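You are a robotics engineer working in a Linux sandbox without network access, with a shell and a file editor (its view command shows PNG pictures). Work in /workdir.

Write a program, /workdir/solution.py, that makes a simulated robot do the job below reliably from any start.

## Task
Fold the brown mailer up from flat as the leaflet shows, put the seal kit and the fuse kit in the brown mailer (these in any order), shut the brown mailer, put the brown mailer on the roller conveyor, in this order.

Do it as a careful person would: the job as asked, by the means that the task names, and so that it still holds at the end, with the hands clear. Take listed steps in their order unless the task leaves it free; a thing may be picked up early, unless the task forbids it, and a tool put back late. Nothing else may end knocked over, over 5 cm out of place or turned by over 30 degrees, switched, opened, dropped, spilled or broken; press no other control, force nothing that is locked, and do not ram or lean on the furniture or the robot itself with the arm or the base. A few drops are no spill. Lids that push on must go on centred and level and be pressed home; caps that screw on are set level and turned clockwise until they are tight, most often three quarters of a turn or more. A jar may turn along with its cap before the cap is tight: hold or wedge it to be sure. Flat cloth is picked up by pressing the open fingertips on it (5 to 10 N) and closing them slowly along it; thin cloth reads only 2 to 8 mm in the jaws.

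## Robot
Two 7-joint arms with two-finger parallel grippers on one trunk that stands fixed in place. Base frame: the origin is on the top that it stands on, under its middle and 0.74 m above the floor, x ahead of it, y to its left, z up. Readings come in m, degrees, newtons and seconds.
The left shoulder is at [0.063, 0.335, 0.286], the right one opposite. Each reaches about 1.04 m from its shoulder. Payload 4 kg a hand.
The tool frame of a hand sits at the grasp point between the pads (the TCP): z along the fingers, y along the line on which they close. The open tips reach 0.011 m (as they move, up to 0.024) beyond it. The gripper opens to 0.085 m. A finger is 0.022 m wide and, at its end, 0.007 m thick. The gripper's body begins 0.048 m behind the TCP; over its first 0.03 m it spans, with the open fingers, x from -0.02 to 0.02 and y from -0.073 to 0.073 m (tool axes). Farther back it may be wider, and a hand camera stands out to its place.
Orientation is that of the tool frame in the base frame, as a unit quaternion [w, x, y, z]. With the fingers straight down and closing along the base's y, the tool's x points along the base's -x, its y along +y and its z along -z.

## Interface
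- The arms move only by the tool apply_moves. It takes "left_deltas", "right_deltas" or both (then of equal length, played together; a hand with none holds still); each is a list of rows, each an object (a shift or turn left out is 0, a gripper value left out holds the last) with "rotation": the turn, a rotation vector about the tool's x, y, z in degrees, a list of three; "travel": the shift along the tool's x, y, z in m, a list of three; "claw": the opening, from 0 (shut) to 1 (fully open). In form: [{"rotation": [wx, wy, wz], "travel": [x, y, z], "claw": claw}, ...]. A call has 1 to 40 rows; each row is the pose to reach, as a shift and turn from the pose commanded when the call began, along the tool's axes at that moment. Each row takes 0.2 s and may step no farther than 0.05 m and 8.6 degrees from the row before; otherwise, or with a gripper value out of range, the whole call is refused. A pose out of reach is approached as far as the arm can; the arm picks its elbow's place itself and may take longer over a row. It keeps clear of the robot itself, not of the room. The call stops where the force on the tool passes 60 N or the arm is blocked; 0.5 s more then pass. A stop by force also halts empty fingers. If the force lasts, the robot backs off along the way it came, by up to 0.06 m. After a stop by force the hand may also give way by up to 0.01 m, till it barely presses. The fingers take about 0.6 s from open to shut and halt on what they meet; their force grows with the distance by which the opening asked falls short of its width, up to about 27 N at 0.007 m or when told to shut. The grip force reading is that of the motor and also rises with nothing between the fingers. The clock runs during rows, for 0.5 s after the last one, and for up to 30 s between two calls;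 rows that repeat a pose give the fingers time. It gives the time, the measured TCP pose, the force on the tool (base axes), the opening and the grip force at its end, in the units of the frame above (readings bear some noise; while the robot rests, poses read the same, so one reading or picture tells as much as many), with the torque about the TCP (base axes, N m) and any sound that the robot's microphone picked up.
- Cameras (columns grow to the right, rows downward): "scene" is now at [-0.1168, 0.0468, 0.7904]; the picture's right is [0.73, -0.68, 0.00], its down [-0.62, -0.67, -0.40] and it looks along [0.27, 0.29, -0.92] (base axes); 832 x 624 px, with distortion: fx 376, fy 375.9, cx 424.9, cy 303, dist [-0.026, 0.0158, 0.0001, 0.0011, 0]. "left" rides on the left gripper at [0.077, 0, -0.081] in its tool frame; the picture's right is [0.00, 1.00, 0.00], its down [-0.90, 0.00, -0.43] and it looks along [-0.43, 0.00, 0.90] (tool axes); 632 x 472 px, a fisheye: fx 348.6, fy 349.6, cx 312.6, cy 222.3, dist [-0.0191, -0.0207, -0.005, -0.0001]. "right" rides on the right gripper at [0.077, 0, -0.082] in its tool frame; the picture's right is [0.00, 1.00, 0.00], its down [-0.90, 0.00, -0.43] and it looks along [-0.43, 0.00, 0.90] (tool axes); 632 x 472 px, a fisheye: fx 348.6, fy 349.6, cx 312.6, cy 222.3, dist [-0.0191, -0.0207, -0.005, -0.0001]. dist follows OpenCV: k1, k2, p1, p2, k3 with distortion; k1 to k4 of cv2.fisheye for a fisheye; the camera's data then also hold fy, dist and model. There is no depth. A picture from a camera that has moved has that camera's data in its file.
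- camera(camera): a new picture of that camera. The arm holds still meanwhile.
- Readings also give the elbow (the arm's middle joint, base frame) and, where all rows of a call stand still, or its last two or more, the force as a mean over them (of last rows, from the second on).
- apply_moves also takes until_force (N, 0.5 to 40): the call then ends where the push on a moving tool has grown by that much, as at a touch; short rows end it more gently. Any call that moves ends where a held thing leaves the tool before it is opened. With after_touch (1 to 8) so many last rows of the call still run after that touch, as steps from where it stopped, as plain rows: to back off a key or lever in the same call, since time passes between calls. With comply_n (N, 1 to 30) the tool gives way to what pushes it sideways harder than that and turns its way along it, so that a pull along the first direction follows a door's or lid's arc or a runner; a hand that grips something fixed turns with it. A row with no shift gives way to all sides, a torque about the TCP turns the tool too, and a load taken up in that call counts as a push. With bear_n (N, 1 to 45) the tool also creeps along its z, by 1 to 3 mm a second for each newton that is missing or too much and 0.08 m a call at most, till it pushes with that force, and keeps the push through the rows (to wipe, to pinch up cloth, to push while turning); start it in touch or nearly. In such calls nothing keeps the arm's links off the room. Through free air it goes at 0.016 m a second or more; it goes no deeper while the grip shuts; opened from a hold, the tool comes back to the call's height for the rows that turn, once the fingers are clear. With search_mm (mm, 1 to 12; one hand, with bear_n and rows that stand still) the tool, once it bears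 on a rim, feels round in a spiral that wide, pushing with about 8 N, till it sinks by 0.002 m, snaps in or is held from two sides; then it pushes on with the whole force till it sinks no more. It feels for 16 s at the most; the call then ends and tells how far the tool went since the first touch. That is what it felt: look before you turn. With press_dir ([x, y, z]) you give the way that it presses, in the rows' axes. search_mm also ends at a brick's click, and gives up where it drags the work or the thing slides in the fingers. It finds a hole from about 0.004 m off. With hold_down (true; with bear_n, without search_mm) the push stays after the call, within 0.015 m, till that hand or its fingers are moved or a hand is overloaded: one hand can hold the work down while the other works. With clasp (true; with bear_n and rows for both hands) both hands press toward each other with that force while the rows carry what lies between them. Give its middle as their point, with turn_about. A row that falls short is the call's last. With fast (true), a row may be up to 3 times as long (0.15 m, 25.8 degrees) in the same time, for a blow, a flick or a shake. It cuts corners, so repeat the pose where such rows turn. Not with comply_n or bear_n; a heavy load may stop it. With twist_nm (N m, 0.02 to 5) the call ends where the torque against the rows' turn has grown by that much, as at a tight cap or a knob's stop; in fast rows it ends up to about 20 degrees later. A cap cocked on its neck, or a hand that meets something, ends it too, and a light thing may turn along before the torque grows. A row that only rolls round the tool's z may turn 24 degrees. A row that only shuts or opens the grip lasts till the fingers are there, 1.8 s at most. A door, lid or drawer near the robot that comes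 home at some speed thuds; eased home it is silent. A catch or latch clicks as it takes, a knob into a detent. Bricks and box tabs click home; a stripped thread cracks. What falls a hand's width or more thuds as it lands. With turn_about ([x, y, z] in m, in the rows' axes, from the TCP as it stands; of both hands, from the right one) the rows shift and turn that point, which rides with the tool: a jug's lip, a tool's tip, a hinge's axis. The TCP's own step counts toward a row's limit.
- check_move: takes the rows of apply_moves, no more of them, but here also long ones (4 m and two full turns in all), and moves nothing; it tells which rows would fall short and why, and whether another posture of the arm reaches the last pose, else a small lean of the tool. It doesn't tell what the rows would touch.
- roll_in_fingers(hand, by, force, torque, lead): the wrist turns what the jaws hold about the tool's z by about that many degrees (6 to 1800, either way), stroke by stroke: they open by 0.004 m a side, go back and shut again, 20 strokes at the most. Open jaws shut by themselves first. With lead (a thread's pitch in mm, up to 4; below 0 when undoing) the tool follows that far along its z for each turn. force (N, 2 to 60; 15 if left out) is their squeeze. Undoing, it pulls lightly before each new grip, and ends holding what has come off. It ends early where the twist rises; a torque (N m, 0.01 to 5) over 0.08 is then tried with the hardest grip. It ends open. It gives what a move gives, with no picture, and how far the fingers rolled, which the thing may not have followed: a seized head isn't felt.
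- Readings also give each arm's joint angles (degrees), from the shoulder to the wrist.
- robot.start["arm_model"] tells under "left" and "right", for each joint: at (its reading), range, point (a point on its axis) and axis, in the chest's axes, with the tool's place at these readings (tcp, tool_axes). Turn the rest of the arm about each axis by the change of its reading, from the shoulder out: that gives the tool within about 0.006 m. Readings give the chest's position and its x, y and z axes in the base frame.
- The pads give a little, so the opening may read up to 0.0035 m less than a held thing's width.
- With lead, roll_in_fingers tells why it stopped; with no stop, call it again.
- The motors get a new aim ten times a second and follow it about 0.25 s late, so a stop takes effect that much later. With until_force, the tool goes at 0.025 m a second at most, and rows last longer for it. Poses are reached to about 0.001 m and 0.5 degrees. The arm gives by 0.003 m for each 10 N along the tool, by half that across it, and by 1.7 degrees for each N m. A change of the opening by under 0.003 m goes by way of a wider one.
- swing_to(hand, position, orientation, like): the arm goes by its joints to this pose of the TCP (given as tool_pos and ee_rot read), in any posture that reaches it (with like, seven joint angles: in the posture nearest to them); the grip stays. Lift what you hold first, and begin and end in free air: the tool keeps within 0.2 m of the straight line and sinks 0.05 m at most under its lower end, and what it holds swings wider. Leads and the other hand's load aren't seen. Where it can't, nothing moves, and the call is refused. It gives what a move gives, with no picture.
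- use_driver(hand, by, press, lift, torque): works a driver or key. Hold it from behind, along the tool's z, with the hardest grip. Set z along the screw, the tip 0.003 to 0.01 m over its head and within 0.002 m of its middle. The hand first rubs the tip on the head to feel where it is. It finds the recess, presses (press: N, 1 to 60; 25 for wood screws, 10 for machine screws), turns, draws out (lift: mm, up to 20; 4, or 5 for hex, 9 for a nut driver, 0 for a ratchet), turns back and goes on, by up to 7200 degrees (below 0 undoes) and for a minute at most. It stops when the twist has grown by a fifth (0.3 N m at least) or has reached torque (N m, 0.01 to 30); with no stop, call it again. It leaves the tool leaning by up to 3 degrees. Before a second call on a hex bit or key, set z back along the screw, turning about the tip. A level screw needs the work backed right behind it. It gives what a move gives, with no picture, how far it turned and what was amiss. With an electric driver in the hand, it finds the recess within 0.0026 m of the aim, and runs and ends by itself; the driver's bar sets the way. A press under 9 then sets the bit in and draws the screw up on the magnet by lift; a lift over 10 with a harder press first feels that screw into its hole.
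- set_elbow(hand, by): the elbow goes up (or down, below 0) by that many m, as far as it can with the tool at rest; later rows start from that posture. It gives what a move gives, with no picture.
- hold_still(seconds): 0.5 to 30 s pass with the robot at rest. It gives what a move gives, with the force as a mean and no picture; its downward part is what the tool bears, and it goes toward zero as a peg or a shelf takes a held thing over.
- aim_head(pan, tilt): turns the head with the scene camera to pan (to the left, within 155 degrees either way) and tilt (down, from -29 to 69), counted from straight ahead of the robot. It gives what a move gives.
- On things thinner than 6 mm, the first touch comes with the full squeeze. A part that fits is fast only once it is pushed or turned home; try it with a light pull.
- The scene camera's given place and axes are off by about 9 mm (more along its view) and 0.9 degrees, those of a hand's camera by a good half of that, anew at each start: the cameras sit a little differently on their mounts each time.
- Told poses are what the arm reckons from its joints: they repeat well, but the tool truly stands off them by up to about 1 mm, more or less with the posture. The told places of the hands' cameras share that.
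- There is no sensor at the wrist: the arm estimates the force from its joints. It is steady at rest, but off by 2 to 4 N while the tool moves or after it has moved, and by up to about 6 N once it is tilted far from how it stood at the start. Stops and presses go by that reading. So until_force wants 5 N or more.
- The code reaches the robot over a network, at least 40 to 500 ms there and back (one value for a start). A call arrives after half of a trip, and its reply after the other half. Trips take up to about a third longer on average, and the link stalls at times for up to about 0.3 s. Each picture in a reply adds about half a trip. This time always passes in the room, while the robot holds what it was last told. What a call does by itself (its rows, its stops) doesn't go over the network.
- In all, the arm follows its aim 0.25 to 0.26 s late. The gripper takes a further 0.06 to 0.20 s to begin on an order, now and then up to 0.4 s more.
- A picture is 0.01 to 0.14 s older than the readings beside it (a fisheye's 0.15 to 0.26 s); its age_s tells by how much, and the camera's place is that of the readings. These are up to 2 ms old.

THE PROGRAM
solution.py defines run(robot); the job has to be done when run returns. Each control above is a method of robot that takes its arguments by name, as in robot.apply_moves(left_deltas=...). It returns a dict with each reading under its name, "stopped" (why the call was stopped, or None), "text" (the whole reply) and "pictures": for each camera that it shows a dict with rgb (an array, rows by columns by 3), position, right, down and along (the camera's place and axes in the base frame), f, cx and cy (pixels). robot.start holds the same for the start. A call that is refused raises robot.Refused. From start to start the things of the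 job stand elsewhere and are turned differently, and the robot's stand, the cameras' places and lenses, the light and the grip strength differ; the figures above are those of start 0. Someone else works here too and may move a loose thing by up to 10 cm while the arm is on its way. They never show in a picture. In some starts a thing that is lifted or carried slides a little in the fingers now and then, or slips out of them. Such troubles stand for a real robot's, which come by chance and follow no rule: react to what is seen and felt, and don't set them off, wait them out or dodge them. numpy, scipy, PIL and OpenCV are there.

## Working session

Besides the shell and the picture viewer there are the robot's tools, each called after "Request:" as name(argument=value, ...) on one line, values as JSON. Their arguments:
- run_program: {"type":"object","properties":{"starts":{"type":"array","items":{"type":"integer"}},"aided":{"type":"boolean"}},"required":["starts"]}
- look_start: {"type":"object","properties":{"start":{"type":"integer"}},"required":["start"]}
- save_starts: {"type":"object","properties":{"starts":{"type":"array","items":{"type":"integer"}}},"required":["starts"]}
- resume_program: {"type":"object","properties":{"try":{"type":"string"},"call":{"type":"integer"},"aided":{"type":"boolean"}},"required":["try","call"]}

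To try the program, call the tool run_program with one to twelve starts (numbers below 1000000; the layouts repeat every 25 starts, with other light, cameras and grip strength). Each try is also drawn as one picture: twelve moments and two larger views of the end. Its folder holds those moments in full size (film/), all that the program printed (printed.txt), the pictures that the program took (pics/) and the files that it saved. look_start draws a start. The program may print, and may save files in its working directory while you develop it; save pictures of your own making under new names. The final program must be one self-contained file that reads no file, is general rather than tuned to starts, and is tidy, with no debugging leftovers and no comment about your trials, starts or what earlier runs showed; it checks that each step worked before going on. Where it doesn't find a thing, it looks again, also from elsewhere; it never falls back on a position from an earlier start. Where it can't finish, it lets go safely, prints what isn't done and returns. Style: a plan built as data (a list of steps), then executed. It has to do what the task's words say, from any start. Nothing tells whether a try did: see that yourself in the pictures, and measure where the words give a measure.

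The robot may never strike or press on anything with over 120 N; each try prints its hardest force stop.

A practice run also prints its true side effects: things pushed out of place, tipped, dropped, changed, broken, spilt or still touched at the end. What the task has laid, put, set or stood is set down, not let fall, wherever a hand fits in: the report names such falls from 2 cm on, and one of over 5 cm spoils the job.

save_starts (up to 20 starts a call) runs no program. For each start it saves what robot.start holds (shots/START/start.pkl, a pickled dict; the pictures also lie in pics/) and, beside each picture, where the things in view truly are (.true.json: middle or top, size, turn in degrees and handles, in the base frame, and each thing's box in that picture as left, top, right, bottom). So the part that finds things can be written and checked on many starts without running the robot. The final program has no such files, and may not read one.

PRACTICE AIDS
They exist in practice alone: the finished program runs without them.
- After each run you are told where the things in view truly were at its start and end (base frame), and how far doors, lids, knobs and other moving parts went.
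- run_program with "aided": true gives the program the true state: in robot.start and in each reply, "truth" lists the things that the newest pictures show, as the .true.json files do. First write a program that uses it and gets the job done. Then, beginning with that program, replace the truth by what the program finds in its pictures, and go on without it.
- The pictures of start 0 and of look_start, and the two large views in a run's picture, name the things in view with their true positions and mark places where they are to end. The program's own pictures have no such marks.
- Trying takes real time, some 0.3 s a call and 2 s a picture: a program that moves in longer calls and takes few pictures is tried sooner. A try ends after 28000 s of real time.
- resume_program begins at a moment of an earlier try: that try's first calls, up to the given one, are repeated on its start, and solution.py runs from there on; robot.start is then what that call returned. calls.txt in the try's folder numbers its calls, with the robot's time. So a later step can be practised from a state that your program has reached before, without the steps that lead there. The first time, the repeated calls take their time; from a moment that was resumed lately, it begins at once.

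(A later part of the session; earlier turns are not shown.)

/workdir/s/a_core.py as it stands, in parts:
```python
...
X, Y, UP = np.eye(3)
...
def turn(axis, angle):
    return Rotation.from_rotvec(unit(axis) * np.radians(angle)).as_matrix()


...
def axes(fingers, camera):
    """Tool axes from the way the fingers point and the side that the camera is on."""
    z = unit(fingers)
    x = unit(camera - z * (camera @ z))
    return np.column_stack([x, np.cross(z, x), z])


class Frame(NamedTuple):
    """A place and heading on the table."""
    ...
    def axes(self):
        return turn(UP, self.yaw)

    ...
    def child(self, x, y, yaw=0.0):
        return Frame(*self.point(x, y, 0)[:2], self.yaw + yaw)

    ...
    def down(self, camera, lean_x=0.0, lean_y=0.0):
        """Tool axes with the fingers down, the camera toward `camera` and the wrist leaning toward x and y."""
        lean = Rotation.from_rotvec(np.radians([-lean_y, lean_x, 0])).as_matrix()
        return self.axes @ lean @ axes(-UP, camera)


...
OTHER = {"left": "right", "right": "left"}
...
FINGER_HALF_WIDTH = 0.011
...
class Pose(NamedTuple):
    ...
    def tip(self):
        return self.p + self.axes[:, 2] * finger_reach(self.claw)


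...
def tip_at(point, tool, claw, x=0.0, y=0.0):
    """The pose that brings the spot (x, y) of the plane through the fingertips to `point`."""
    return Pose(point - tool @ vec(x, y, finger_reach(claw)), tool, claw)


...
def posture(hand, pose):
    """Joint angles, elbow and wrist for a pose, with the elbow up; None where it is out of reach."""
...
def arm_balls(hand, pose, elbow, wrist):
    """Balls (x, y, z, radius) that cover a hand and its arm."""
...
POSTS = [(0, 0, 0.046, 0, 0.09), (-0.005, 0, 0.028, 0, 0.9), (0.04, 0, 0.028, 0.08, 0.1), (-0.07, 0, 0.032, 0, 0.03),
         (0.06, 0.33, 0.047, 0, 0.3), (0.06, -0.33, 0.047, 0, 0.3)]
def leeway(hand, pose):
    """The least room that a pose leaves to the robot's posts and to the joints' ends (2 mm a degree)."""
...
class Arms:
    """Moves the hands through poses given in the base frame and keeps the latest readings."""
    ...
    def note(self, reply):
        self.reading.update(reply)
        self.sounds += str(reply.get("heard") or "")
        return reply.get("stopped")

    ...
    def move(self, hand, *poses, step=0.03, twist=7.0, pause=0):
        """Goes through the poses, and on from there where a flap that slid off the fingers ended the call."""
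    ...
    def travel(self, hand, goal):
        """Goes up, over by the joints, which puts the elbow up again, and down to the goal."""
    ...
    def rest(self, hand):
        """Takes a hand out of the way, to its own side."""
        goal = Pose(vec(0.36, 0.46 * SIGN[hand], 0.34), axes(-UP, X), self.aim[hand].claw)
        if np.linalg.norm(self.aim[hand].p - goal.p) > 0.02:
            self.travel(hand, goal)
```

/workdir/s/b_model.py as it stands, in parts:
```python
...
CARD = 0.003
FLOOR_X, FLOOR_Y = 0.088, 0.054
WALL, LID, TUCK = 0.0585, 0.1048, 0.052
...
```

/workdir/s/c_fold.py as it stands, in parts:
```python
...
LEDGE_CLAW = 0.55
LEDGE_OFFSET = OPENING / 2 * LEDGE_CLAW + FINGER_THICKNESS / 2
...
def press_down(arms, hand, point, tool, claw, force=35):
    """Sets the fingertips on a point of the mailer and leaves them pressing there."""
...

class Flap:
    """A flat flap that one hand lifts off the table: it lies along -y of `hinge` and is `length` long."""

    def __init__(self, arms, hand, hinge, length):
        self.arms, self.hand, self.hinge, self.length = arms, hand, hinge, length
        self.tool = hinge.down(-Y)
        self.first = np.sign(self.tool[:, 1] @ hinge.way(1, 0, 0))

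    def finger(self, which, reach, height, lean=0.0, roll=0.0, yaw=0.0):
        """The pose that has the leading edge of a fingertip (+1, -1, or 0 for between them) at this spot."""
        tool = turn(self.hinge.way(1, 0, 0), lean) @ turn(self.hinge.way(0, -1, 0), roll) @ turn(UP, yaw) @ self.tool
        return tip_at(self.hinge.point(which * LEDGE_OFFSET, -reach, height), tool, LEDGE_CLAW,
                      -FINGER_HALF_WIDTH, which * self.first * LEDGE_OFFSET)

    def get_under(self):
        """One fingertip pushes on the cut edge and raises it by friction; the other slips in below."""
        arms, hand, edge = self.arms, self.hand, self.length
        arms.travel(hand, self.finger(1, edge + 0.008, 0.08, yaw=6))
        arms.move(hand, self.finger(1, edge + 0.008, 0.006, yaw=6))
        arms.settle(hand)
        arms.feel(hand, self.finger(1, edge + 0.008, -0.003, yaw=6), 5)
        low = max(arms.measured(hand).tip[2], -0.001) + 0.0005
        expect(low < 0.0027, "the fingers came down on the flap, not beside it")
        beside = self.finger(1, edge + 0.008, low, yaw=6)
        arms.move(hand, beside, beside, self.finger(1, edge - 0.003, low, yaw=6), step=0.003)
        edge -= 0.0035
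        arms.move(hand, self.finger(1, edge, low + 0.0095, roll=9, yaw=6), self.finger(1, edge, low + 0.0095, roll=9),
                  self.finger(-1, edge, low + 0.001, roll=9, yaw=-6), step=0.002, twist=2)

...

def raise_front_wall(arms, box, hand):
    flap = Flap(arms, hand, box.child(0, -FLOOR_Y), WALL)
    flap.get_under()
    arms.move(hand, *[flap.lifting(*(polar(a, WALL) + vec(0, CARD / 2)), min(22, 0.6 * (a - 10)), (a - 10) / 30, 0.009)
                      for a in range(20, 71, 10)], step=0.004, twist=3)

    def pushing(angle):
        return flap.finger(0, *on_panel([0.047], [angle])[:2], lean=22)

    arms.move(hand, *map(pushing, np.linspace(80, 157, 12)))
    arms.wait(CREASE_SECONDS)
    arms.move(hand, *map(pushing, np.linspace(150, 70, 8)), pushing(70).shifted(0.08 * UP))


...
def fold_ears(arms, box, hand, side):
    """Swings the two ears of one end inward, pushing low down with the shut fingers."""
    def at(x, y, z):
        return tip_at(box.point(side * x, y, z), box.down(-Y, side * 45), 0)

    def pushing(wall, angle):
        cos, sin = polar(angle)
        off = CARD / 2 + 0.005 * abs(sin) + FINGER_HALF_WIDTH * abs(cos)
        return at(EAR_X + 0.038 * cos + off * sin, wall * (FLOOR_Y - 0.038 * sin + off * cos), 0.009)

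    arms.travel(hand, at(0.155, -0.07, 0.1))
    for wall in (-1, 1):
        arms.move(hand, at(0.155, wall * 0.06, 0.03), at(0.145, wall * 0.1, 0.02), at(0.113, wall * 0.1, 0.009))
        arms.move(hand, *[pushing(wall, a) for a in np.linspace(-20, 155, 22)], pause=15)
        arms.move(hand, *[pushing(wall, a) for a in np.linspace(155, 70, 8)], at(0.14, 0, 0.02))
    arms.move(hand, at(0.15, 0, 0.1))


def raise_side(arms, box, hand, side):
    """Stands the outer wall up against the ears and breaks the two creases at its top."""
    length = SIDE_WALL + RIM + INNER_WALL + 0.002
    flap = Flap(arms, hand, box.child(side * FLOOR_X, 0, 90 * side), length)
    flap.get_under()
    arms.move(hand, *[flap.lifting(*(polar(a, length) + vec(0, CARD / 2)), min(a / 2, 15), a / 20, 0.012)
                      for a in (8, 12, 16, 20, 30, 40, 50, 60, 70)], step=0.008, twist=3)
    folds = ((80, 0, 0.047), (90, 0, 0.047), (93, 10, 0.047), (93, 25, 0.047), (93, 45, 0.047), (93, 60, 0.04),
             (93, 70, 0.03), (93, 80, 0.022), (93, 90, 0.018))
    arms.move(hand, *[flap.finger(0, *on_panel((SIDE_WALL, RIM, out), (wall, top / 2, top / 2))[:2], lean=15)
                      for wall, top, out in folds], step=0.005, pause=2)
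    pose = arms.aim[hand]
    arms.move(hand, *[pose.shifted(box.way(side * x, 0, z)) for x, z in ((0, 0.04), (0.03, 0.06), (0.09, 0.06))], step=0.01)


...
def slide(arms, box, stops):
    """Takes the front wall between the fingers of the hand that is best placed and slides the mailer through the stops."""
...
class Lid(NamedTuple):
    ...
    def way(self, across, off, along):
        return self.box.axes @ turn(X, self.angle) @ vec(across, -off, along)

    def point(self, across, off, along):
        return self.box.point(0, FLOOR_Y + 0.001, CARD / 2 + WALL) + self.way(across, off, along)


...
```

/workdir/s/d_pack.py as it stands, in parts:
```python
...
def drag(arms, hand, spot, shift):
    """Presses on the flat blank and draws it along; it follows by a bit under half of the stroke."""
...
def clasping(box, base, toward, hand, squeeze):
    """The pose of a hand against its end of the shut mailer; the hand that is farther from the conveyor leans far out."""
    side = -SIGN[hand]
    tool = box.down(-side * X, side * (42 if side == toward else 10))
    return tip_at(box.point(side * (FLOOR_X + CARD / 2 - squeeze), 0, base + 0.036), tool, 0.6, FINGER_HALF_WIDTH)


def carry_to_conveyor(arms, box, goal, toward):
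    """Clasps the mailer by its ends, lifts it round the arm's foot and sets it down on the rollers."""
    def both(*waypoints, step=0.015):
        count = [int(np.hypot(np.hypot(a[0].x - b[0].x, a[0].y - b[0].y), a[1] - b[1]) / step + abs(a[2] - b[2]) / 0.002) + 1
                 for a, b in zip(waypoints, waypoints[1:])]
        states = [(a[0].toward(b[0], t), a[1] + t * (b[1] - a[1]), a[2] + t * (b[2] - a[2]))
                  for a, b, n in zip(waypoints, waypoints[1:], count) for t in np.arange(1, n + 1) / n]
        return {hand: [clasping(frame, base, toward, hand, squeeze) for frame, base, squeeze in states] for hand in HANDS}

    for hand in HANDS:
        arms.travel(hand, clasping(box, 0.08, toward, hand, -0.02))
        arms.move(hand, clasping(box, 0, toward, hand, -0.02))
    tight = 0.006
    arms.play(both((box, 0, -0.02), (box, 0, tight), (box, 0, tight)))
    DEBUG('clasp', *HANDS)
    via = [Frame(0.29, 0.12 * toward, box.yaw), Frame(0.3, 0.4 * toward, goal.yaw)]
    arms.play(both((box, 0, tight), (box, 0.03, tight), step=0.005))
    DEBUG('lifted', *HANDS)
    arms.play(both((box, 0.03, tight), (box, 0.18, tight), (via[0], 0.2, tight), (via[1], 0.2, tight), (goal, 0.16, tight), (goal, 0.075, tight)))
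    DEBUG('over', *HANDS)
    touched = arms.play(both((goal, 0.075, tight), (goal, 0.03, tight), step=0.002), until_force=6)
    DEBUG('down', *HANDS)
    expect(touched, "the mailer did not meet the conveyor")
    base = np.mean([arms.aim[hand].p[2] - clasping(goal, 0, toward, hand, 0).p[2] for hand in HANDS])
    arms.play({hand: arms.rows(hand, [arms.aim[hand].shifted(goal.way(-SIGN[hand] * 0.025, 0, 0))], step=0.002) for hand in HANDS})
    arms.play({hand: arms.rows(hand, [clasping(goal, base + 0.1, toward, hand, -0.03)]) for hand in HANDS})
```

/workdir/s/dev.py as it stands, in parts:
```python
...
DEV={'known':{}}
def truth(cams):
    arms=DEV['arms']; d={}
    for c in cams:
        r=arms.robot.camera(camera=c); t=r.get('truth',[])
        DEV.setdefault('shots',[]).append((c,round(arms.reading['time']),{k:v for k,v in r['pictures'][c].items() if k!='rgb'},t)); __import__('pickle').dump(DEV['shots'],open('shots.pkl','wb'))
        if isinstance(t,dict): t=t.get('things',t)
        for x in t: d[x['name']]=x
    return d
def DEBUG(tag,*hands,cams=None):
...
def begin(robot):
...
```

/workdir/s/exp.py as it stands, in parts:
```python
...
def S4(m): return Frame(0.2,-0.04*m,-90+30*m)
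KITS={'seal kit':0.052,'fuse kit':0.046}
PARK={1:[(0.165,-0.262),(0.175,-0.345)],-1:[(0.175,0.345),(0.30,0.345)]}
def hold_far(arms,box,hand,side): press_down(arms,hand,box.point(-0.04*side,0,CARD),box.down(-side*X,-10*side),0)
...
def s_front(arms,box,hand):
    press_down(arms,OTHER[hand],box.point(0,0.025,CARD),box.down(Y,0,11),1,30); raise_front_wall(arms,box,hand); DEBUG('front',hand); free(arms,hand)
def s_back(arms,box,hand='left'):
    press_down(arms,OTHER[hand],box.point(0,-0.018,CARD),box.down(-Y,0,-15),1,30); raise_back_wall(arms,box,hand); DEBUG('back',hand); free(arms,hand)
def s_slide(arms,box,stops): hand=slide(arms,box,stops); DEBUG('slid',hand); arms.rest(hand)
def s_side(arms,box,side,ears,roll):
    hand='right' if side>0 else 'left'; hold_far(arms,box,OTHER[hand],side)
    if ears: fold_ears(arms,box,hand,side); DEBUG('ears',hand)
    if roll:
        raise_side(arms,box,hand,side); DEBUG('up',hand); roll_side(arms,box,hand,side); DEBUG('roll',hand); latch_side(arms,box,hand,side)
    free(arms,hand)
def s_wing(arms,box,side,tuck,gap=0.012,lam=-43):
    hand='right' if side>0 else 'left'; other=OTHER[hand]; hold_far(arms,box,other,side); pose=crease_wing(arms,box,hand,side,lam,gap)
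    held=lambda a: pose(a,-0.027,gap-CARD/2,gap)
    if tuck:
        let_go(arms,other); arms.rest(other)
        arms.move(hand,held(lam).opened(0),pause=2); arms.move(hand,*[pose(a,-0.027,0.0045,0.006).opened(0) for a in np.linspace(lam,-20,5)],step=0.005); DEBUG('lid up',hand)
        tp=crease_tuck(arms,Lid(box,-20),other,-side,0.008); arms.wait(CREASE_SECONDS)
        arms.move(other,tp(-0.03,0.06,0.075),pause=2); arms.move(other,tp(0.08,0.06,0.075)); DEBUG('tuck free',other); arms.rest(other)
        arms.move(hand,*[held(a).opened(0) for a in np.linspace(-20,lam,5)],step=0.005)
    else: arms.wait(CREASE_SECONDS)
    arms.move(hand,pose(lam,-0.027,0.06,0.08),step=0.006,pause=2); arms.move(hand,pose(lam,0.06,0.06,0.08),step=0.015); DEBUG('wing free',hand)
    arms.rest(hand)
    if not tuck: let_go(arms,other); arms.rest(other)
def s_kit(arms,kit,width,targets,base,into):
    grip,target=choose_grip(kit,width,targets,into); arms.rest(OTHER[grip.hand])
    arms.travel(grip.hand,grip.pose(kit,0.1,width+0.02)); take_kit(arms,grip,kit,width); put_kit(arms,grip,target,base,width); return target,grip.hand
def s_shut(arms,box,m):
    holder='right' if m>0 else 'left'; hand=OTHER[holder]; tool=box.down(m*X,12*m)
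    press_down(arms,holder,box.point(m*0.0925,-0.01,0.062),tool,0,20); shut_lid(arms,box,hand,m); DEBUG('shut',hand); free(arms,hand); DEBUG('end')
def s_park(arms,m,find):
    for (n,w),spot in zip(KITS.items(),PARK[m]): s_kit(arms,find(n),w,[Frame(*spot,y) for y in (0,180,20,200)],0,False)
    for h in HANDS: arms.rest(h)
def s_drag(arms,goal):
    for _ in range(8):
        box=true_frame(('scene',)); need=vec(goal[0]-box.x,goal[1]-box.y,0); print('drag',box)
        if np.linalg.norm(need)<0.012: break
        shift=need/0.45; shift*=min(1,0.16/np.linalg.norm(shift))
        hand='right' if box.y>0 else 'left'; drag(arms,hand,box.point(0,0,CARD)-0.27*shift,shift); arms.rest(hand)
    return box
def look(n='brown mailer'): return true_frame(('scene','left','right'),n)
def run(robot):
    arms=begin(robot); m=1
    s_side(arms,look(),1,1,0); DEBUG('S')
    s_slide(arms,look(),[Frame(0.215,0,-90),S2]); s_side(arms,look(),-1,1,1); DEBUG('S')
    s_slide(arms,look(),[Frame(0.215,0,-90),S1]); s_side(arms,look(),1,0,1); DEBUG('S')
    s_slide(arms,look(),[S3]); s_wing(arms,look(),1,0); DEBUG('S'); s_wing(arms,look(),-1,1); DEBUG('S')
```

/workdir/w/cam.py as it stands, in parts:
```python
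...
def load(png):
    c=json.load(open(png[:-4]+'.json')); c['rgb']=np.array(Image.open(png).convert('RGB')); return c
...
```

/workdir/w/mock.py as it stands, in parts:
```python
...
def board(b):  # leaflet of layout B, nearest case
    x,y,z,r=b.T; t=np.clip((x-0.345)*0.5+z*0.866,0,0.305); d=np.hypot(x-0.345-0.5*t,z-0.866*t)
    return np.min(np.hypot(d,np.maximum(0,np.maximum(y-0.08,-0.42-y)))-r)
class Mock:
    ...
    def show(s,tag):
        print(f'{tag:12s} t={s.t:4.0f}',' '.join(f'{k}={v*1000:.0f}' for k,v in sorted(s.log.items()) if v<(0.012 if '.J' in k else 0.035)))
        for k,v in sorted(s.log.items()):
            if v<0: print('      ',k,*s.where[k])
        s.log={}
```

```bash
cd /workdir; python3 - <<'E'
s=open('s/c_fold.py').read()
s=s.replace("""        arms.move(hand, at(0.155, wall * 0.06, 0.03), at(0.145, wall * 0.1, 0.02), at(0.113, wall * 0.1, 0.009))""","""        arms.move(hand, at(0.15, wall * 0.04, 0.02), at(0.142, wall * 0.08, 0.012), at(0.128, wall * 0.1, 0.009))""")
s=s.replace("arms.travel(hand, at(0.155, -0.07, 0.1))","arms.travel(hand, at(0.15, -0.04, 0.1))")
open('s/c_fold.py','w').write(s)
E
w/mk; cd w; cat > m3.py <<'E'
from mock import *
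import itertools,sys
F=S.Frame; X,Y=S.X,S.Y
def record(fn,box):
    m=Mock(); a=S.begin(m); a.note=S.Arms.note.__get__(a); rec=[]
    def check(hs):
        for h in hs:
            p=m.P[h]
            if p.tip[2]<0.2: rec.append((h,S.Pose(box.axes.T@(p.p-box.point(0,0,0)),box.axes.T@p.axes,p.claw)))
    m.check=check; fn(a,box); out=[]
    for h,p in rec:
        if all(h!=g or np.linalg.norm(p.p-q.p)>0.02 or abs(p.axes-q.axes).max()>0.15 for g,q in out): out.append((h,p))
    return out
def margins(rec,box,leaf=True):
    r={}
    for h,p in rec:
        q=S.Pose(box.point(*p.p),box.axes@p.axes,p.claw); f=S.posture(h,q)
        if f is None: return {'reach':-1}
        r[h[0]]=min(r.get(h[0],9),S.leeway(h,q))
        if leaf: r['leaf']=min(r.get('leaf',9),board(S.arm_balls(h,q,f[1],f[2])))
    return r
def search(name,rec,xs,ys,yaws,leaf=True,n=5):
    res=sorted(((min(m.values()),b,m) for b in itertools.product(xs,ys,yaws) for m in [margins(rec,F(*b),leaf)]),key=lambda t:-t[0])
    for v,b,m in res[:n]: print(name,len(rec),b,{k:round(x*1000) for k,x in m.items()})
if __name__=='__main__':
    xs=(0.15,0.165,0.18,0.195); ys=(-0.01,0.01,0.03,0.05,0.07); yaws=(-75,-68,-61,-54,-47)
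    search('ears',record(lambda a,b:S.s_side(a,b,1,1,0),S.S1),xs,ys,yaws)
    search('roll',record(lambda a,b:S.s_side(a,b,1,0,1),S.S1),xs,ys,yaws)
E
time python3 m3.py
```

```text
ears 41 (0.15, -0.01, -54) {'l': -4, 'leaf': -13, 'r': -5}
ears 41 (0.15, 0.01, -54) {'l': 2, 'leaf': -13, 'r': -6}
ears 41 (0.15, 0.03, -54) {'l': -5, 'leaf': -13, 'r': -6}
ears 41 (0.15, 0.05, -54) {'l': -12, 'leaf': -13, 'r': -6}
ears 41 (0.165, -0.01, -61) {'l': 9, 'leaf': -13, 'r': -15}
roll 45 (0.18, 0.01, -54) {'l': 4, 'leaf': 2, 'r': 2}
roll 45 (0.18, -0.01, -54) {'l': 11, 'leaf': 2, 'r': -1}
roll 45 (0.165, -0.01, -47) {'l': 8, 'leaf': -1, 'r': 4}
roll 45 (0.165, 0.01, -47) {'l': 5, 'leaf': -1, 'r': 8}
roll 45 (0.165, 0.03, -47) {'l': -2, 'leaf': -1, 'r': 12}
real	0m4.543s
user	0m3.984s
sys	0m0.149s
```

```bash
cd /workdir; python3 - <<'E'
s=open('s/c_fold.py').read()
s=s.replace("box.down(-Y, side * 45), 0)","box.down(-Y, side * np.interp(y, (0.0, 0.05), (33, 45))), 0)")
s=s.replace("""at(0.15, wall * 0.04, 0.02), at(0.142, wall * 0.08, 0.012), at(0.128, wall * 0.1, 0.009))""","""at(0.15, wall * 0.05, 0.035), at(0.143, wall * 0.098, 0.04), at(0.113, wall * 0.098, 0.009))""")
open('s/c_fold.py','w').write(s)
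E
w/mk; cd w; cat > m4.py <<'E'
from m3 import *
rec=record(lambda a,b:S.s_side(a,b,1,1,0),S.S1)
xs=(0.15,0.16,0.17,0.18); ys=(0.0,0.015,0.03,0.05,0.07,0.09); yaws=(-80,-75,-70,-65,-60,-55)
search('ears',rec,xs,ys,yaws)
search('ears R',[r for r in rec if r[0]=='right'],xs,ys,yaws)
for h,p in rec:
    if h=='right': print(p.tip.round(3),{k:round(v*1000) for k,v in margins([(h,p)],F(0.16,0.03,-65)).items()})
E
python3 m4.py
```

```text
ears 42 (0.16, 0.05, -55) {'l': -11, 'leaf': -11, 'r': -14}
ears 42 (0.16, 0.03, -55) {'l': -4, 'leaf': -11, 'r': -17}
ears 42 (0.15, 0.05, -55) {'l': -12, 'leaf': -3, 'r': -17}
ears 42 (0.16, 0.015, -55) {'l': 1, 'leaf': -11, 'r': -18}
ears 42 (0.17, 0.07, -60) {'l': -18, 'leaf': -11, 'r': -17}
ears R 35 (0.15, 0.09, -55) {'r': -10, 'leaf': -3}
ears R 35 (0.16, 0.07, -55) {'r': -11, 'leaf': -11}
ears R 35 (0.16, 0.09, -55) {'r': -7, 'leaf': -11}
ears R 35 (0.17, 0.09, -60) {'r': -13, 'leaf': -11}
ears R 35 (0.15, 0.07, -55) {'r': -14, 'leaf': -3}
[ 0.15 -0.04  0.18] {'r': 10, 'leaf': 199}
[ 0.15 -0.04  0.14] {'r': 2, 'leaf': 179}
[ 0.15 -0.04  0.1 ] {'r': -5, 'leaf': 159}
[ 0.15  -0.043  0.078] {'r': -10, 'leaf': 151}
[ 0.15  -0.047  0.057] {'r': -13, 'leaf': 142}
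[ 0.15  -0.05   0.035] {'r': -16, 'leaf': 134}
[ 0.146 -0.074  0.037] {'r': -25, 'leaf': 156}
[ 0.143 -0.098  0.04 ] {'r': -35, 'leaf': 178}
[ 0.128 -0.098  0.024] {'r': -37, 'leaf': 178}
[ 0.113 -0.098  0.009] {'r': -39, 'leaf': 177}
[ 0.12  -0.075  0.009] {'r': -28, 'leaf': 156}
[ 0.125 -0.053  0.009] {'r': -19, 'leaf': 135}
[ 0.117 -0.03   0.009] {'r': -11, 'leaf': 119}
[ 0.1   -0.018  0.009] {'r': -7, 'leaf': 116}
[ 0.08  -0.015  0.009] {'r': -5, 'leaf': 121}
[ 0.061 -0.022  0.009] {'r': -7, 'leaf': 134}
[ 0.124 -0.011  0.014] {'r': -4, 'leaf': 103}
[0.14 0.   0.02] {'r': 1, 'leaf': 91}
[0.145 0.025 0.027] {'r': 12, 'leaf': 68}
[0.15  0.05  0.035] {'r': 25, 'leaf': 44}
[0.147 0.074 0.037] {'r': 32, 'leaf': 28}
[0.143 0.098 0.04 ] {'r': 41, 'leaf': 12}
[0.128 0.098 0.024] {'r': 39, 'leaf': 9}
[0.113 0.098 0.009] {'r': 39, 'leaf': 7}
[0.12  0.075 0.009] {'r': 31, 'leaf': 23}
[0.125 0.053 0.009] {'r': 24, 'leaf': 38}
[0.117 0.03  0.009] {'r': 12, 'leaf': 64}
[0.1   0.018 0.009] {'r': 7, 'leaf': 82}
[0.08  0.015 0.009] {'r': 5, 'leaf': 93}
[0.056 0.026 0.009] {'r': 10, 'leaf': 91}
[0.143 0.    0.047] {'r': 2, 'leaf': 103}
[0.147 0.    0.073] {'r': 5, 'leaf': 115}
[0.15 0.   0.1 ] {'r': 8, 'leaf': 127}
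[0.15 0.   0.14] {'r': 14, 'leaf': 147}
[0.15 0.   0.18] {'r': 22, 'leaf': 167}
```

```bash
cd /workdir; python3 - <<'E'
s=open('s/c_fold.py').read()
s=s.replace("box.down(-Y, side * np.interp(y, (0.0, 0.05), (33, 45))), 0)","box.down(-Y, side * 44, np.interp(y, (0.0, 0.09), (10, 0))), 0)")
s=s.replace("EAR_X + 0.038 * cos + off * sin, wall * (FLOOR_Y - 0.038 * sin","EAR_X + 0.039 * cos + off * sin, wall * (FLOOR_Y - 0.039 * sin")
open('s/c_fold.py','w').write(s)
E
w/mk; cd w; cat > m4.py <<'E'
from m3 import *
xs=(0.15,0.16,0.17,0.18); ys=(-0.03,-0.015,0.0,0.015,0.03,0.05); yaws=(-75,-70,-65,-60,-55,-50)
for ln in (10,):
  rec=record(lambda a,b:S.s_side(a,b,1,1,0),S.S1)
  search('ears',rec,xs,ys,yaws)
  search('ears R',[r for r in rec if r[0]=='right'],xs,ys,yaws)
  rec=record(lambda a,b:S.s_side(a,b,1,0,1),S.S1)
  search('roll R',[r for r in rec if r[0]=='right'],xs,ys,yaws)
  for h,p in rec:
    m=margins([(h,p)],F(0.17,0.015,-58))
    if min(m.values())<0.015: print(h,p.tip.round(3),p.axes[:,2].round(2),{k:round(v*1000) for k,v in m.items()})
E
python3 m4.py
```

```text
ears 41 (0.15, 0.0, -55) {'l': 0, 'leaf': -2, 'r': 4}
ears 41 (0.15, 0.015, -55) {'l': 0, 'leaf': -2, 'r': 5}
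ears 41 (0.16, 0.015, -60) {'l': 0, 'leaf': -2, 'r': -2}
ears 41 (0.16, -0.03, -60) {'l': 7, 'leaf': -2, 'r': -2}
ears 41 (0.16, 0.0, -60) {'l': 5, 'leaf': -2, 'r': -3}
ears R 34 (0.15, -0.03, -55) {'r': 4, 'leaf': -2}
ears R 34 (0.15, -0.015, -55) {'r': 4, 'leaf': -2}
ears R 34 (0.15, 0.0, -55) {'r': 4, 'leaf': -2}
ears R 34 (0.15, 0.015, -55) {'r': 5, 'leaf': -2}
ears R 34 (0.15, 0.03, -55) {'r': 6, 'leaf': -2}
roll R 38 (0.16, 0.05, -50) {'r': 11, 'leaf': 10}
roll R 38 (0.15, 0.05, -50) {'r': 8, 'leaf': 19}
roll R 38 (0.17, 0.05, -55) {'r': 7, 'leaf': 14}
roll R 38 (0.16, 0.03, -50) {'r': 6, 'leaf': 10}
roll R 38 (0.18, 0.05, -55) {'r': 9, 'leaf': 5}
left [-0.057 -0.     0.11 ] [ 0.17  0.   -0.98] {'l': 10, 'leaf': 226}
left [-0.052 -0.     0.081] [ 0.17  0.   -0.98] {'l': 6, 'leaf': 210}
left [-0.048 -0.     0.059] [ 0.17  0.   -0.98] {'l': 3, 'leaf': 197}
left [-0.045 -0.     0.04 ] [ 0.17  0.   -0.98] {'l': 2, 'leaf': 186}
left [-0.041  0.     0.018] [ 0.17  0.   -0.98] {'l': 1, 'leaf': 173}
right [0.233 0.001 0.006] [ 0.  0. -1.] {'r': 14, 'leaf': 22}
right [0.222 0.002 0.007] [ 0.    0.16 -0.99] {'r': -4, 'leaf': 31}
right [ 0.22  -0.001  0.006] [ 0.    0.16 -0.99] {'r': -5, 'leaf': 31}
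```

```bash
cd /workdir; python3 - <<'E'
s=open('s/c_fold.py').read()
s=s.replace("np.interp(y, (0.0, 0.09), (10, 0))","np.interp(y, (-0.04, 0.1), (12, -7))")
old=s[s.index('class Flap:'):s.index('    def get_under')]
new='''class Flap:
    """A flat flap that one hand lifts off the table: it lies along -y of `hinge` and is `length` long.

    The first finger to touch it is the one toward `first` times x of `hinge`.
    """

    def __init__(self, arms, hand, hinge, length, first=1):
        self.arms, self.hand, self.hinge, self.length, self.first = arms, hand, hinge, length, first
        self.tool = hinge.down(-Y)

    def finger(self, which, reach, height, lean=0.0, roll=0.0, yaw=0.0):
        """The pose that has the leading edge of a fingertip (first +1, second -1, 0 between them) at this spot."""
        across, offset = self.hinge.way(1, 0, 0), which * self.first * LEDGE_OFFSET
        tool = turn(across, lean) @ turn(self.hinge.way(0, -1, 0), self.first * roll) @ turn(UP, self.first * yaw) @ self.tool
        return tip_at(self.hinge.point(offset, -reach, height), tool, LEDGE_CLAW,
                      -FINGER_HALF_WIDTH, offset * np.sign(self.tool[:, 1] @ across))

'''
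s=s.replace(old,new)
s=s.replace("box.child(side * FLOOR_X, 0, 90 * side), length)","box.child(side * FLOOR_X, 0, 90 * side), length, -side)")
open('s/c_fold.py','w').write(s)
s=open('s/exp.py').read()
s=s.replace("""    hand='right' if side>0 else 'left'; hold_far(arms,box,OTHER[hand],side)
    if ears:""","""    hand='right' if side>0 else 'left'
    press_down(arms,OTHER[hand],box.point((-0.04 if roll else -0.02)*side,0.01,CARD),box.down(-side*X,(-8 if roll else 0)*side,4),0)
    if ears:""")
open('s/exp.py','w').write(s)
E
w/mk; cd w; cat > m4.py <<'E'
from m3 import *
xs=(0.15,0.16,0.17,0.18); ys=(-0.03,-0.015,0.0,0.015,0.03,0.05); yaws=(-70,-65,-60,-55,-50)
e=record(lambda a,b:S.s_side(a,b,1,1,0),S.S1); r=record(lambda a,b:S.s_side(a,b,1,0,1),S.S1); b=record(lambda a,b:S.s_side(a,b,1,1,1),S.S1)
search('ears',e,xs,ys,yaws,n=3); search('roll',r,xs,ys,yaws,n=3); search('both',b,xs,ys,yaws,n=3)
search('both A',b,(0.17,0.18,0.19,0.2),ys,yaws+(-45,),leaf=False,n=3)
E
python3 m4.py
```

```text
ears 41 (0.15, -0.03, -55) {'l': 4, 'leaf': 3, 'r': 7}
ears 41 (0.15, -0.015, -55) {'l': 0, 'leaf': 3, 'r': 7}
ears 41 (0.17, 0.05, -65) {'l': 5, 'leaf': 4, 'r': -4}
roll 45 (0.16, -0.03, -50) {'l': 16, 'leaf': 8, 'r': 11}
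roll 45 (0.16, -0.015, -50) {'l': 11, 'leaf': 8, 'r': 14}
roll 45 (0.15, -0.015, -50) {'l': 8, 'leaf': 17, 'r': 11}
both 79 (0.15, -0.03, -55) {'l': 10, 'leaf': 3, 'r': 3}
both 79 (0.15, 0.0, -55) {'l': 5, 'leaf': 3, 'r': 7}
both 79 (0.15, -0.03, -60) {'l': -4, 'leaf': 12, 'r': -4}
both A 79 (0.2, -0.03, -45) {'l': 20, 'r': 22}
both A 79 (0.19, -0.03, -45) {'l': 19, 'r': 19}
both A 79 (0.18, -0.03, -45) {'l': 18, 'r': 17}
```

```bash
cd /workdir
python3 - <<'E'
s=open('s/d_pack.py').read()
s=s.replace("""    tool = box.down(-side * X, side * (42 if side == toward else 10))
    return tip_at(box.point(side * (FLOOR_X + CARD / 2 - squeeze), 0, base + 0.036), tool, 0.6, FINGER_HALF_WIDTH)""","""    tool = turn(box.way(-1, 0, 0), 28) @ box.down(-side * X, side * (42 if side == toward else 6))
    return tip_at(box.point(side * (FLOOR_X + CARD / 2 - squeeze), 0, base + 0.034), tool, 0.55, FINGER_HALF_WIDTH)""")
s=s.replace("(goal, 0.16, tight), (goal, 0.075, tight)","(goal._replace(x=max(goal.x, 0.2)), 0.16, tight),\n                   (goal, 0.1, tight), (goal, 0.075, tight)")
open('s/d_pack.py','w').write(s)
s=open('s/c_fold.py').read()
s=s.replace('''def raise_front_wall(arms''','''def front_wall_hold(box):
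    return box.point(0, 0.025, CARD), box.down(Y, 0, 11), 1.0


def front_wall_room(box, hand):
    """The leeway that both arms and the ears have if this hand raises the front wall here."""
    flap = Flap(None, hand, box.child(0, -FLOOR_Y), WALL)
    poses = [flap.finger(1, WALL + 0.008, 0, yaw=6), flap.finger(-1, WALL, 0, roll=9, yaw=-6),
             flap.finger(0, 0.03, 0.05, lean=22), flap.finger(0, -0.043, 0.02, lean=22)]
    ears = np.array([box.point(x, y, 0) for x in (-0.133, -0.1, 0.1, 0.133) for y in (-0.11, -0.08, -0.05, -0.02, 0)])
    free = min(np.hypot(ears[:, 0] - x, ears[:, 1] - y).min() - radius for x, y, radius, _, _ in POSTS)
    return min(free, leeway(OTHER[hand], tip_at(*front_wall_hold(box))), *(leeway(hand, pose) for pose in poses))


def raise_front_wall(arms''')
open('s/c_fold.py','w').write(s)
E
w/mk; cd w; cat > m5.py <<'E'
from m3 import *
import json
for s in range(25):
    t=json.load(open(f'../shots/{s}/pics/000_scene.true.json')); t=t.get('things',t) if isinstance(t,dict) else t
    m=[x for x in t if x['name']=='brown mailer'][0]; b=F(*m['centre'][:2],m['yaw'])
    here=max((round(S.front_wall_room(b,h)*1000),h) for h in S.HANDS)
    best=max((round(min(0.02,r:=S.front_wall_room(F(x,y,b.yaw),h))*1000-30*np.hypot(x-b.x,y-b.y),1),round(r*1000),round(x,2),round(y,2),h) for h in S.HANDS for x in np.arange(0.16,0.235,0.02) for y in np.arange(0,0.2,0.02))
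    print(s,tuple(b),here,best[1:])
def wings(a,b): S.s_wing(a,b,1,0); S.s_wing(a,b,-1,1)
w=record(wings,S.S3); sh=record(lambda a,b:S.s_shut(a,b,1),S.S3)
for x in (0.185,0.2,0.215):
  for y in (0,-0.02):
    for yaw in (-90,-80,-75):
        b=F(x,y,yaw); print(tuple(b),*[{k:round(v*1000) for k,v in margins(r,b).items()} for r in (w,sh)],[round(1000*S.leeway(h,S.clasping(b,0,1,h,-0.02))) for h in S.HANDS])
E
python3 m5.py | sed 's/np.float64//g'
```

```text
0 (0.171, 0.153, 78.0) (9, 'left') (26, (0.2), (0.16), 'left')
1 (0.204, 0.208, 114.0) (13, 'left') (21, (0.22), (0.18), 'left')
2 (0.007, -0.169, -101.0) (-14, 'right') (-7, (0.22), (0.04), 'left')
3 (0.033, -0.165, -100.0) (-20, 'right') (-7, (0.22), (0.04), 'left')
4 (0.209, 0.224, 89.0) (13, 'left') (24, (0.2), (0.18), 'left')
5 (0.204, 0.269, 113.0) (10, 'left') (22, (0.22), (0.18), 'left')
6 (0.276, 0.264, 89.0) (33, 'left') (33, (0.22), (0.18), 'left')
7 (0.227, 0.272, 55.0) (-16, 'left') (25, (0.22), (0.18), 'left')
8 (0.245, 0.203, 94.0) (36, 'left') (31, (0.22), (0.18), 'left')
9 (0.242, 0.232, 73.0) (12, 'left') (35, (0.22), (0.18), 'left')
10 (0.22, 0.19, 128.0) (11, 'left') (20, (0.22), (0.12), 'left')
11 (0.232, 0.229, 108.0) (24, 'left') (24, (0.22), (0.18), 'left')
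12 (0.085, 0.165, 122.0) (-23, 'right') (21, (0.22), (0.14), 'left')
13 (0.176, 0.229, 88.0) (-2, 'left') (24, (0.2), (0.18), 'left')
14 (0.275, 0.244, 64.0) (35, 'left') (27, (0.22), (0.18), 'left')
15 (0.21, 0.275, 86.0) (-32, 'left') (34, (0.22), (0.18), 'left')
16 (0.103, 0.162, 105.0) (-17, 'right') (22, (0.2), (0.16), 'left')
17 (0.121, 0.161, 63.0) (-19, 'left') (20, (0.18), (0.12), 'left')
18 (0.192, 0.214, 104.0) (13, 'left') (26, (0.22), (0.18), 'left')
19 (0.049, -0.164, -79.0) (-15, 'right') (-16, (0.22), (0.1), 'left')
20 (0.114, 0.156, 112.0) (-12, 'right') (21, (0.2), (0.14), 'left')
21 (0.232, 0.156, 60.0) (49, 'left') (41, (0.22), (0.16), 'left')
22 (0.217, 0.152, 112.0) (25, 'left') (25, (0.22), (0.16), 'left')
23 (0.174, 0.169, 107.0) (11, 'left') (21, (0.2), (0.16), 'left')
24 (0.203, 0.161, 88.0) (28, 'left') (26, (0.2), (0.16), 'left')
(0.185, 0, -90) {'l': 10, 'leaf': -6, 'r': 10} {'r': -6, 'leaf': 59, 'l': -12} [32, -1]
(0.185, 0, -80) {'l': -5, 'leaf': -42, 'r': 13} {'r': 0, 'leaf': 63, 'l': -13} [19, 20]
(0.185, 0, -75) {'l': -16, 'leaf': -42, 'r': 15} {'r': 3, 'leaf': 66, 'l': -8} [12, 30]
(0.185, -0.02, -90) {'l': 16, 'leaf': -6, 'r': 3} {'r': -12, 'leaf': 59, 'l': -13} [36, 0]
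(0.185, -0.02, -80) {'l': -5, 'leaf': -42, 'r': 7} {'r': -5, 'leaf': 63, 'l': -9} [23, 20]
(0.185, -0.02, -75) {'l': -17, 'leaf': -42, 'r': 9} {'r': -2, 'leaf': 66, 'l': -10} [16, 29]
(0.2, 0, -90) {'l': 12, 'leaf': -19, 'r': 12} {'r': -3, 'leaf': 46, 'l': 3} [37, 5]
(0.2, 0, -80) {'l': 0, 'leaf': -45, 'r': 16} {'r': 3, 'leaf': 50, 'l': -5} [23, 25]
(0.2, 0, -75) {'l': -11, 'leaf': -46, 'r': 18} {'r': 7, 'leaf': 53, 'l': -10} [16, 35]
(0.2, -0.02, -90) {'l': 18, 'leaf': -19, 'r': 6} {'r': -9, 'leaf': 46, 'l': 2} [41, 5]
(0.2, -0.02, -80) {'l': 0, 'leaf': -45, 'r': 10} {'r': -2, 'leaf': 50, 'l': -6} [27, 25]
(0.2, -0.02, -75) {'l': -11, 'leaf': -46, 'r': 13} {'r': 2, 'leaf': 53, 'l': -9} [20, 35]
(0.215, 0, -90) {'l': 15, 'leaf': -32, 'r': 15} {'r': 0, 'leaf': 33, 'l': 17} [42, 10]
(0.215, 0, -80) {'l': 6, 'leaf': -43, 'r': 19} {'r': 6, 'leaf': 37, 'l': 0} [28, 31]
(0.215, 0, -75) {'l': -5, 'leaf': -42, 'r': 21} {'r': 10, 'leaf': 40, 'l': -10} [21, 41]
(0.215, -0.02, -90) {'l': 21, 'leaf': -32, 'r': 9} {'r': -5, 'leaf': 33, 'l': 17} [46, 10]
(0.215, -0.02, -80) {'l': 6, 'leaf': -43, 'r': 14} {'r': 2, 'leaf': 37, 'l': -1} [32, 31]
(0.215, -0.02, -75) {'l': -6, 'leaf': -42, 'r': 16} {'r': 6, 'leaf': 40, 'l': -8} [25, 40]
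```

```bash
cd /workdir; python3 - <<'E'
s=open('s/exp.py').read()
s=s.replace(s[:s.index('def S4')],"S1=Frame(0.19,0,-46); S2=Frame(0.19,0,-134); S3=Frame(0.2,0,-90); MID=Frame(0.205,0,-90)\n")
s=s.replace("tool=box.down(m*X,12*m)","tool=box.down(m*X,6*m,5)")
s=s.replace("press_down(arms,OTHER[hand],box.point(0,0.025,CARD),box.down(Y,0,11),1,30)","press_down(arms,OTHER[hand],*front_wall_hold(box),30)")
s=s.replace("gap=0.012,lam=-43):","gap=0.012):\n    lam=DEV['known'].get('lid',-43)")
s=s.replace("""        if np.linalg.norm(need)<0.012: break""","""        if front_wall_room(box,'left')>0.015: break""")
s=s.replace("def s_slide(arms,box,stops): hand=slide(arms,box,stops); DEBUG('slid',hand); arms.rest(hand)","def s_slide(arms,box,stops): hand=slide(arms,box,stops); arms.rest(hand); DEBUG('slid')")
i=s.index('def run(robot)')
s=s[:i]+'''def run(robot):
    arms=begin(robot); m=1; conv=truth(('scene',))['roller conveyor']['top']
    s_park(arms,m,look)
    box=s_drag(arms,(0.215,0.14))
    s_front(arms,box,'left')
    s_slide(arms,look(),[Frame(0.21,0.03,20),S1]); s_back(arms,look()); DEBUG('S')
    s_side(arms,look(),1,1,0); DEBUG('S')
    s_slide(arms,look(),[MID,S2]); s_side(arms,look(),-1,1,1); DEBUG('S')
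    s_slide(arms,look(),[MID,S1]); s_side(arms,look(),1,0,1); DEBUG('S')
    s_slide(arms,look(),[S3]); s_wing(arms,look(),1,0); DEBUG('S'); s_wing(arms,look(),-1,1); DEBUG('S')
'''
open('s/exp.py','w').write(s)
E
w/mk; cd w; cat > m1.py <<'E'
from mock import *
F=S.Frame; m=Mock(); a=S.begin(m); a.note=S.Arms.note.__get__(a); board=None
import mock; mock.board=lambda b:1
B=F(0.217,0.152,112); S.s_front(a,B,'left'); m.show('front')
S.s_slide(a,B,[F(0.21,0.03,20),S.S1]); m.show(f'slide')
S.s_back(a,S.S1); m.show('back'); M=S.MID
for A,B in ((S.S1,[M,S.S2]),(S.S2,[M,S.S1]),(S.S1,[S.S3])): S.s_slide(a,A,B); m.show(f'sl{B[-1].yaw}')
S.s_side(a,S.S1,1,1,0); m.show('ears+'); S.s_side(a,S.S1,1,0,1); m.show('roll+'); S.s_side(a,S.S2,-1,1,1); m.show('side-')
S.s_wing(a,S.S3,1,0); m.show('wing+'); S.s_wing(a,S.S3,-1,1); m.show('wing-')
for k in (1,):
  B=S.S3
  for (n,w),spot in zip(S.KITS.items(),S.PARK[k]): S.s_kit(a,F(*spot,0),w,[B,B.child(0,0,180)],0.003,True); m.show('box kit')
  for h in S.HANDS: a.rest(h)
  S.s_shut(a,B,k); m.show('shut')
  for g in ((0.125,0.575),(0.275,0.625)) if k>0 else ((0.18,-0.56),):
    S.carry_to_conveyor(a,B,F(*g,-90),k); m.show('carry')
    for h in S.HANDS: a.rest(h)
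    m.log={}
E
python3 m1.py | grep -v -e grip -e put:
```

```text
front        t=  61 arms=6 l.J4=11 r.post=32
slide        t=  86 r.post=31
back         t= 162 arms=26 r.J4=4 r.post=32
sl-134       t= 182 l.post=15
sl-46        t= 203 l.post=15
sl-90        t= 219 
ears+        t= 274 arms=27 l.J7=0
roll+        t= 349 arms=18 l.J4=4 l.J7=-4 l.JUMP=-1000
       l.J7 ['press_down:347', 'feel:269'] [0.169 0.036 0.014]
       l.JUMP ['press_down:347', 'feel:269'] [0.169 0.036 0.012]
side-        t= 453 arms=18 r.J4=4 r.J7=-4 r.JUMP=-1000
       r.J7 ['press_down:347', 'feel:269'] [ 0.169 -0.036  0.014]
       r.JUMP ['press_down:347', 'feel:269'] [ 0.169 -0.036  0.012]
wing+        t= 510 l.J4=6
wing-        t= 590 l.J4=6 r.J4=6
box kit      t= 611 arms=24 l.post=28
box kit      t= 634 arms=34 l.post=26
shut         t= 689 arms=14 l.J7=8 l.post=3 r.J4=6
carry        t= 726 r.J4=2 r.post=12
carry        t= 773 r.J4=2 r.post=-3
       r.post ['carry_to_conveyor:740'] [0.272 0.533 0.188]
```

```bash
cd /workdir; python3 - <<'E'
s=open('s/exp.py').read()
s=s.replace("box.down(-side*X,(-8 if roll else 0)*side,4),0)","box.down(-side*X-0.3*Y,(-6 if roll else 0)*side,4),0)")
s=s.replace("box.point(0,-0.018,CARD),box.down(-Y,0,-15)","box.point(0,-0.018,CARD),box.down(-Y,0,-15)")
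open('s/exp.py','w').write(s)
E
w/mk; cd w; sed -i 's/(0.275,0.625)/(0.18,0.625)/' m1.py; python3 m1.py | grep -v -e grip -e put: | sed -n 7,20p
```

```text
ears+        t= 274 arms=28
roll+        t= 350 arms=22 l.J4=6 l.J7=-2
       l.J7 ['press_down:348', 'feel:269'] [0.169 0.036 0.001]
side-        t= 454 arms=22 r.J4=6 r.J7=-2
       r.J7 ['press_down:348', 'feel:269'] [ 0.169 -0.036  0.001]
wing+        t= 511 l.J4=6
wing-        t= 590 l.J4=6 r.J4=6
box kit      t= 612 arms=24 l.post=28
box kit      t= 635 arms=34 l.post=26
shut         t= 689 arms=14 l.J7=8 l.post=3 r.J4=6
carry        t= 727 r.J4=2 r.post=12
carry        t= 774 r.J4=2
```

```bash
cd /workdir/w; cat > m6.py <<'E'
from m3 import *
b=S.S1
for a in range(-60,61,15):
    cam=S.turn(S.UP,-a)@-X
    p=S.tip_at(b.point(-0.04,0.01,0.003),b.down(cam,-6,4),0); print(a,cam.round(2),S.posture('left',p)[0].round(),round(S.leeway('left',p)*1000))
E
python3 m6.py
```

```text
-60 [-0.5  -0.87  0.  ] [ 68.  32.   0. 139. -30.   3. 128.] 10
-45 [-0.71 -0.71  0.  ] [ 68.  32.   0. 139. -30.   3. 143.] 12
-30 [-0.87 -0.5   0.  ] [ 68.  32.   0. 139. -30.   3. 158.] 12
-15 [-0.97 -0.26  0.  ] [ 68.  32.   0. 139. -30.   3. 173.] 4
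0 [-1.  0.  0.] [  68.   32.    0.  139.  -30.    3. -172.] 6
15 [-0.97  0.26  0.  ] [  68.   32.    0.  139.  -30.    3. -157.] 12
30 [-0.87  0.5   0.  ] [  68.   32.    0.  139.  -30.    3. -142.] 12
45 [-0.71  0.71  0.  ] [  68.   32.    0.  139.  -30.    3. -127.] 12
60 [-0.5   0.87  0.  ] [  68.   32.    0.  139.  -30.    3. -112.] 12
```

```bash
cd /workdir; sed -i 's/-side\*X-0.3\*Y/-side*X+0.45*Y/' s/exp.py; w/mk; cd w; python3 m1.py | grep -v -e grip -e put: | sed -n 7,9p
```

```text
ears+        t= 274 arms=31 l.J7=3
roll+        t= 350 arms=9 l.J4=6 l.J7=-2
       l.J7 ['press_down:345', 'travel:306'] [0.167 0.048 0.3  ]
```

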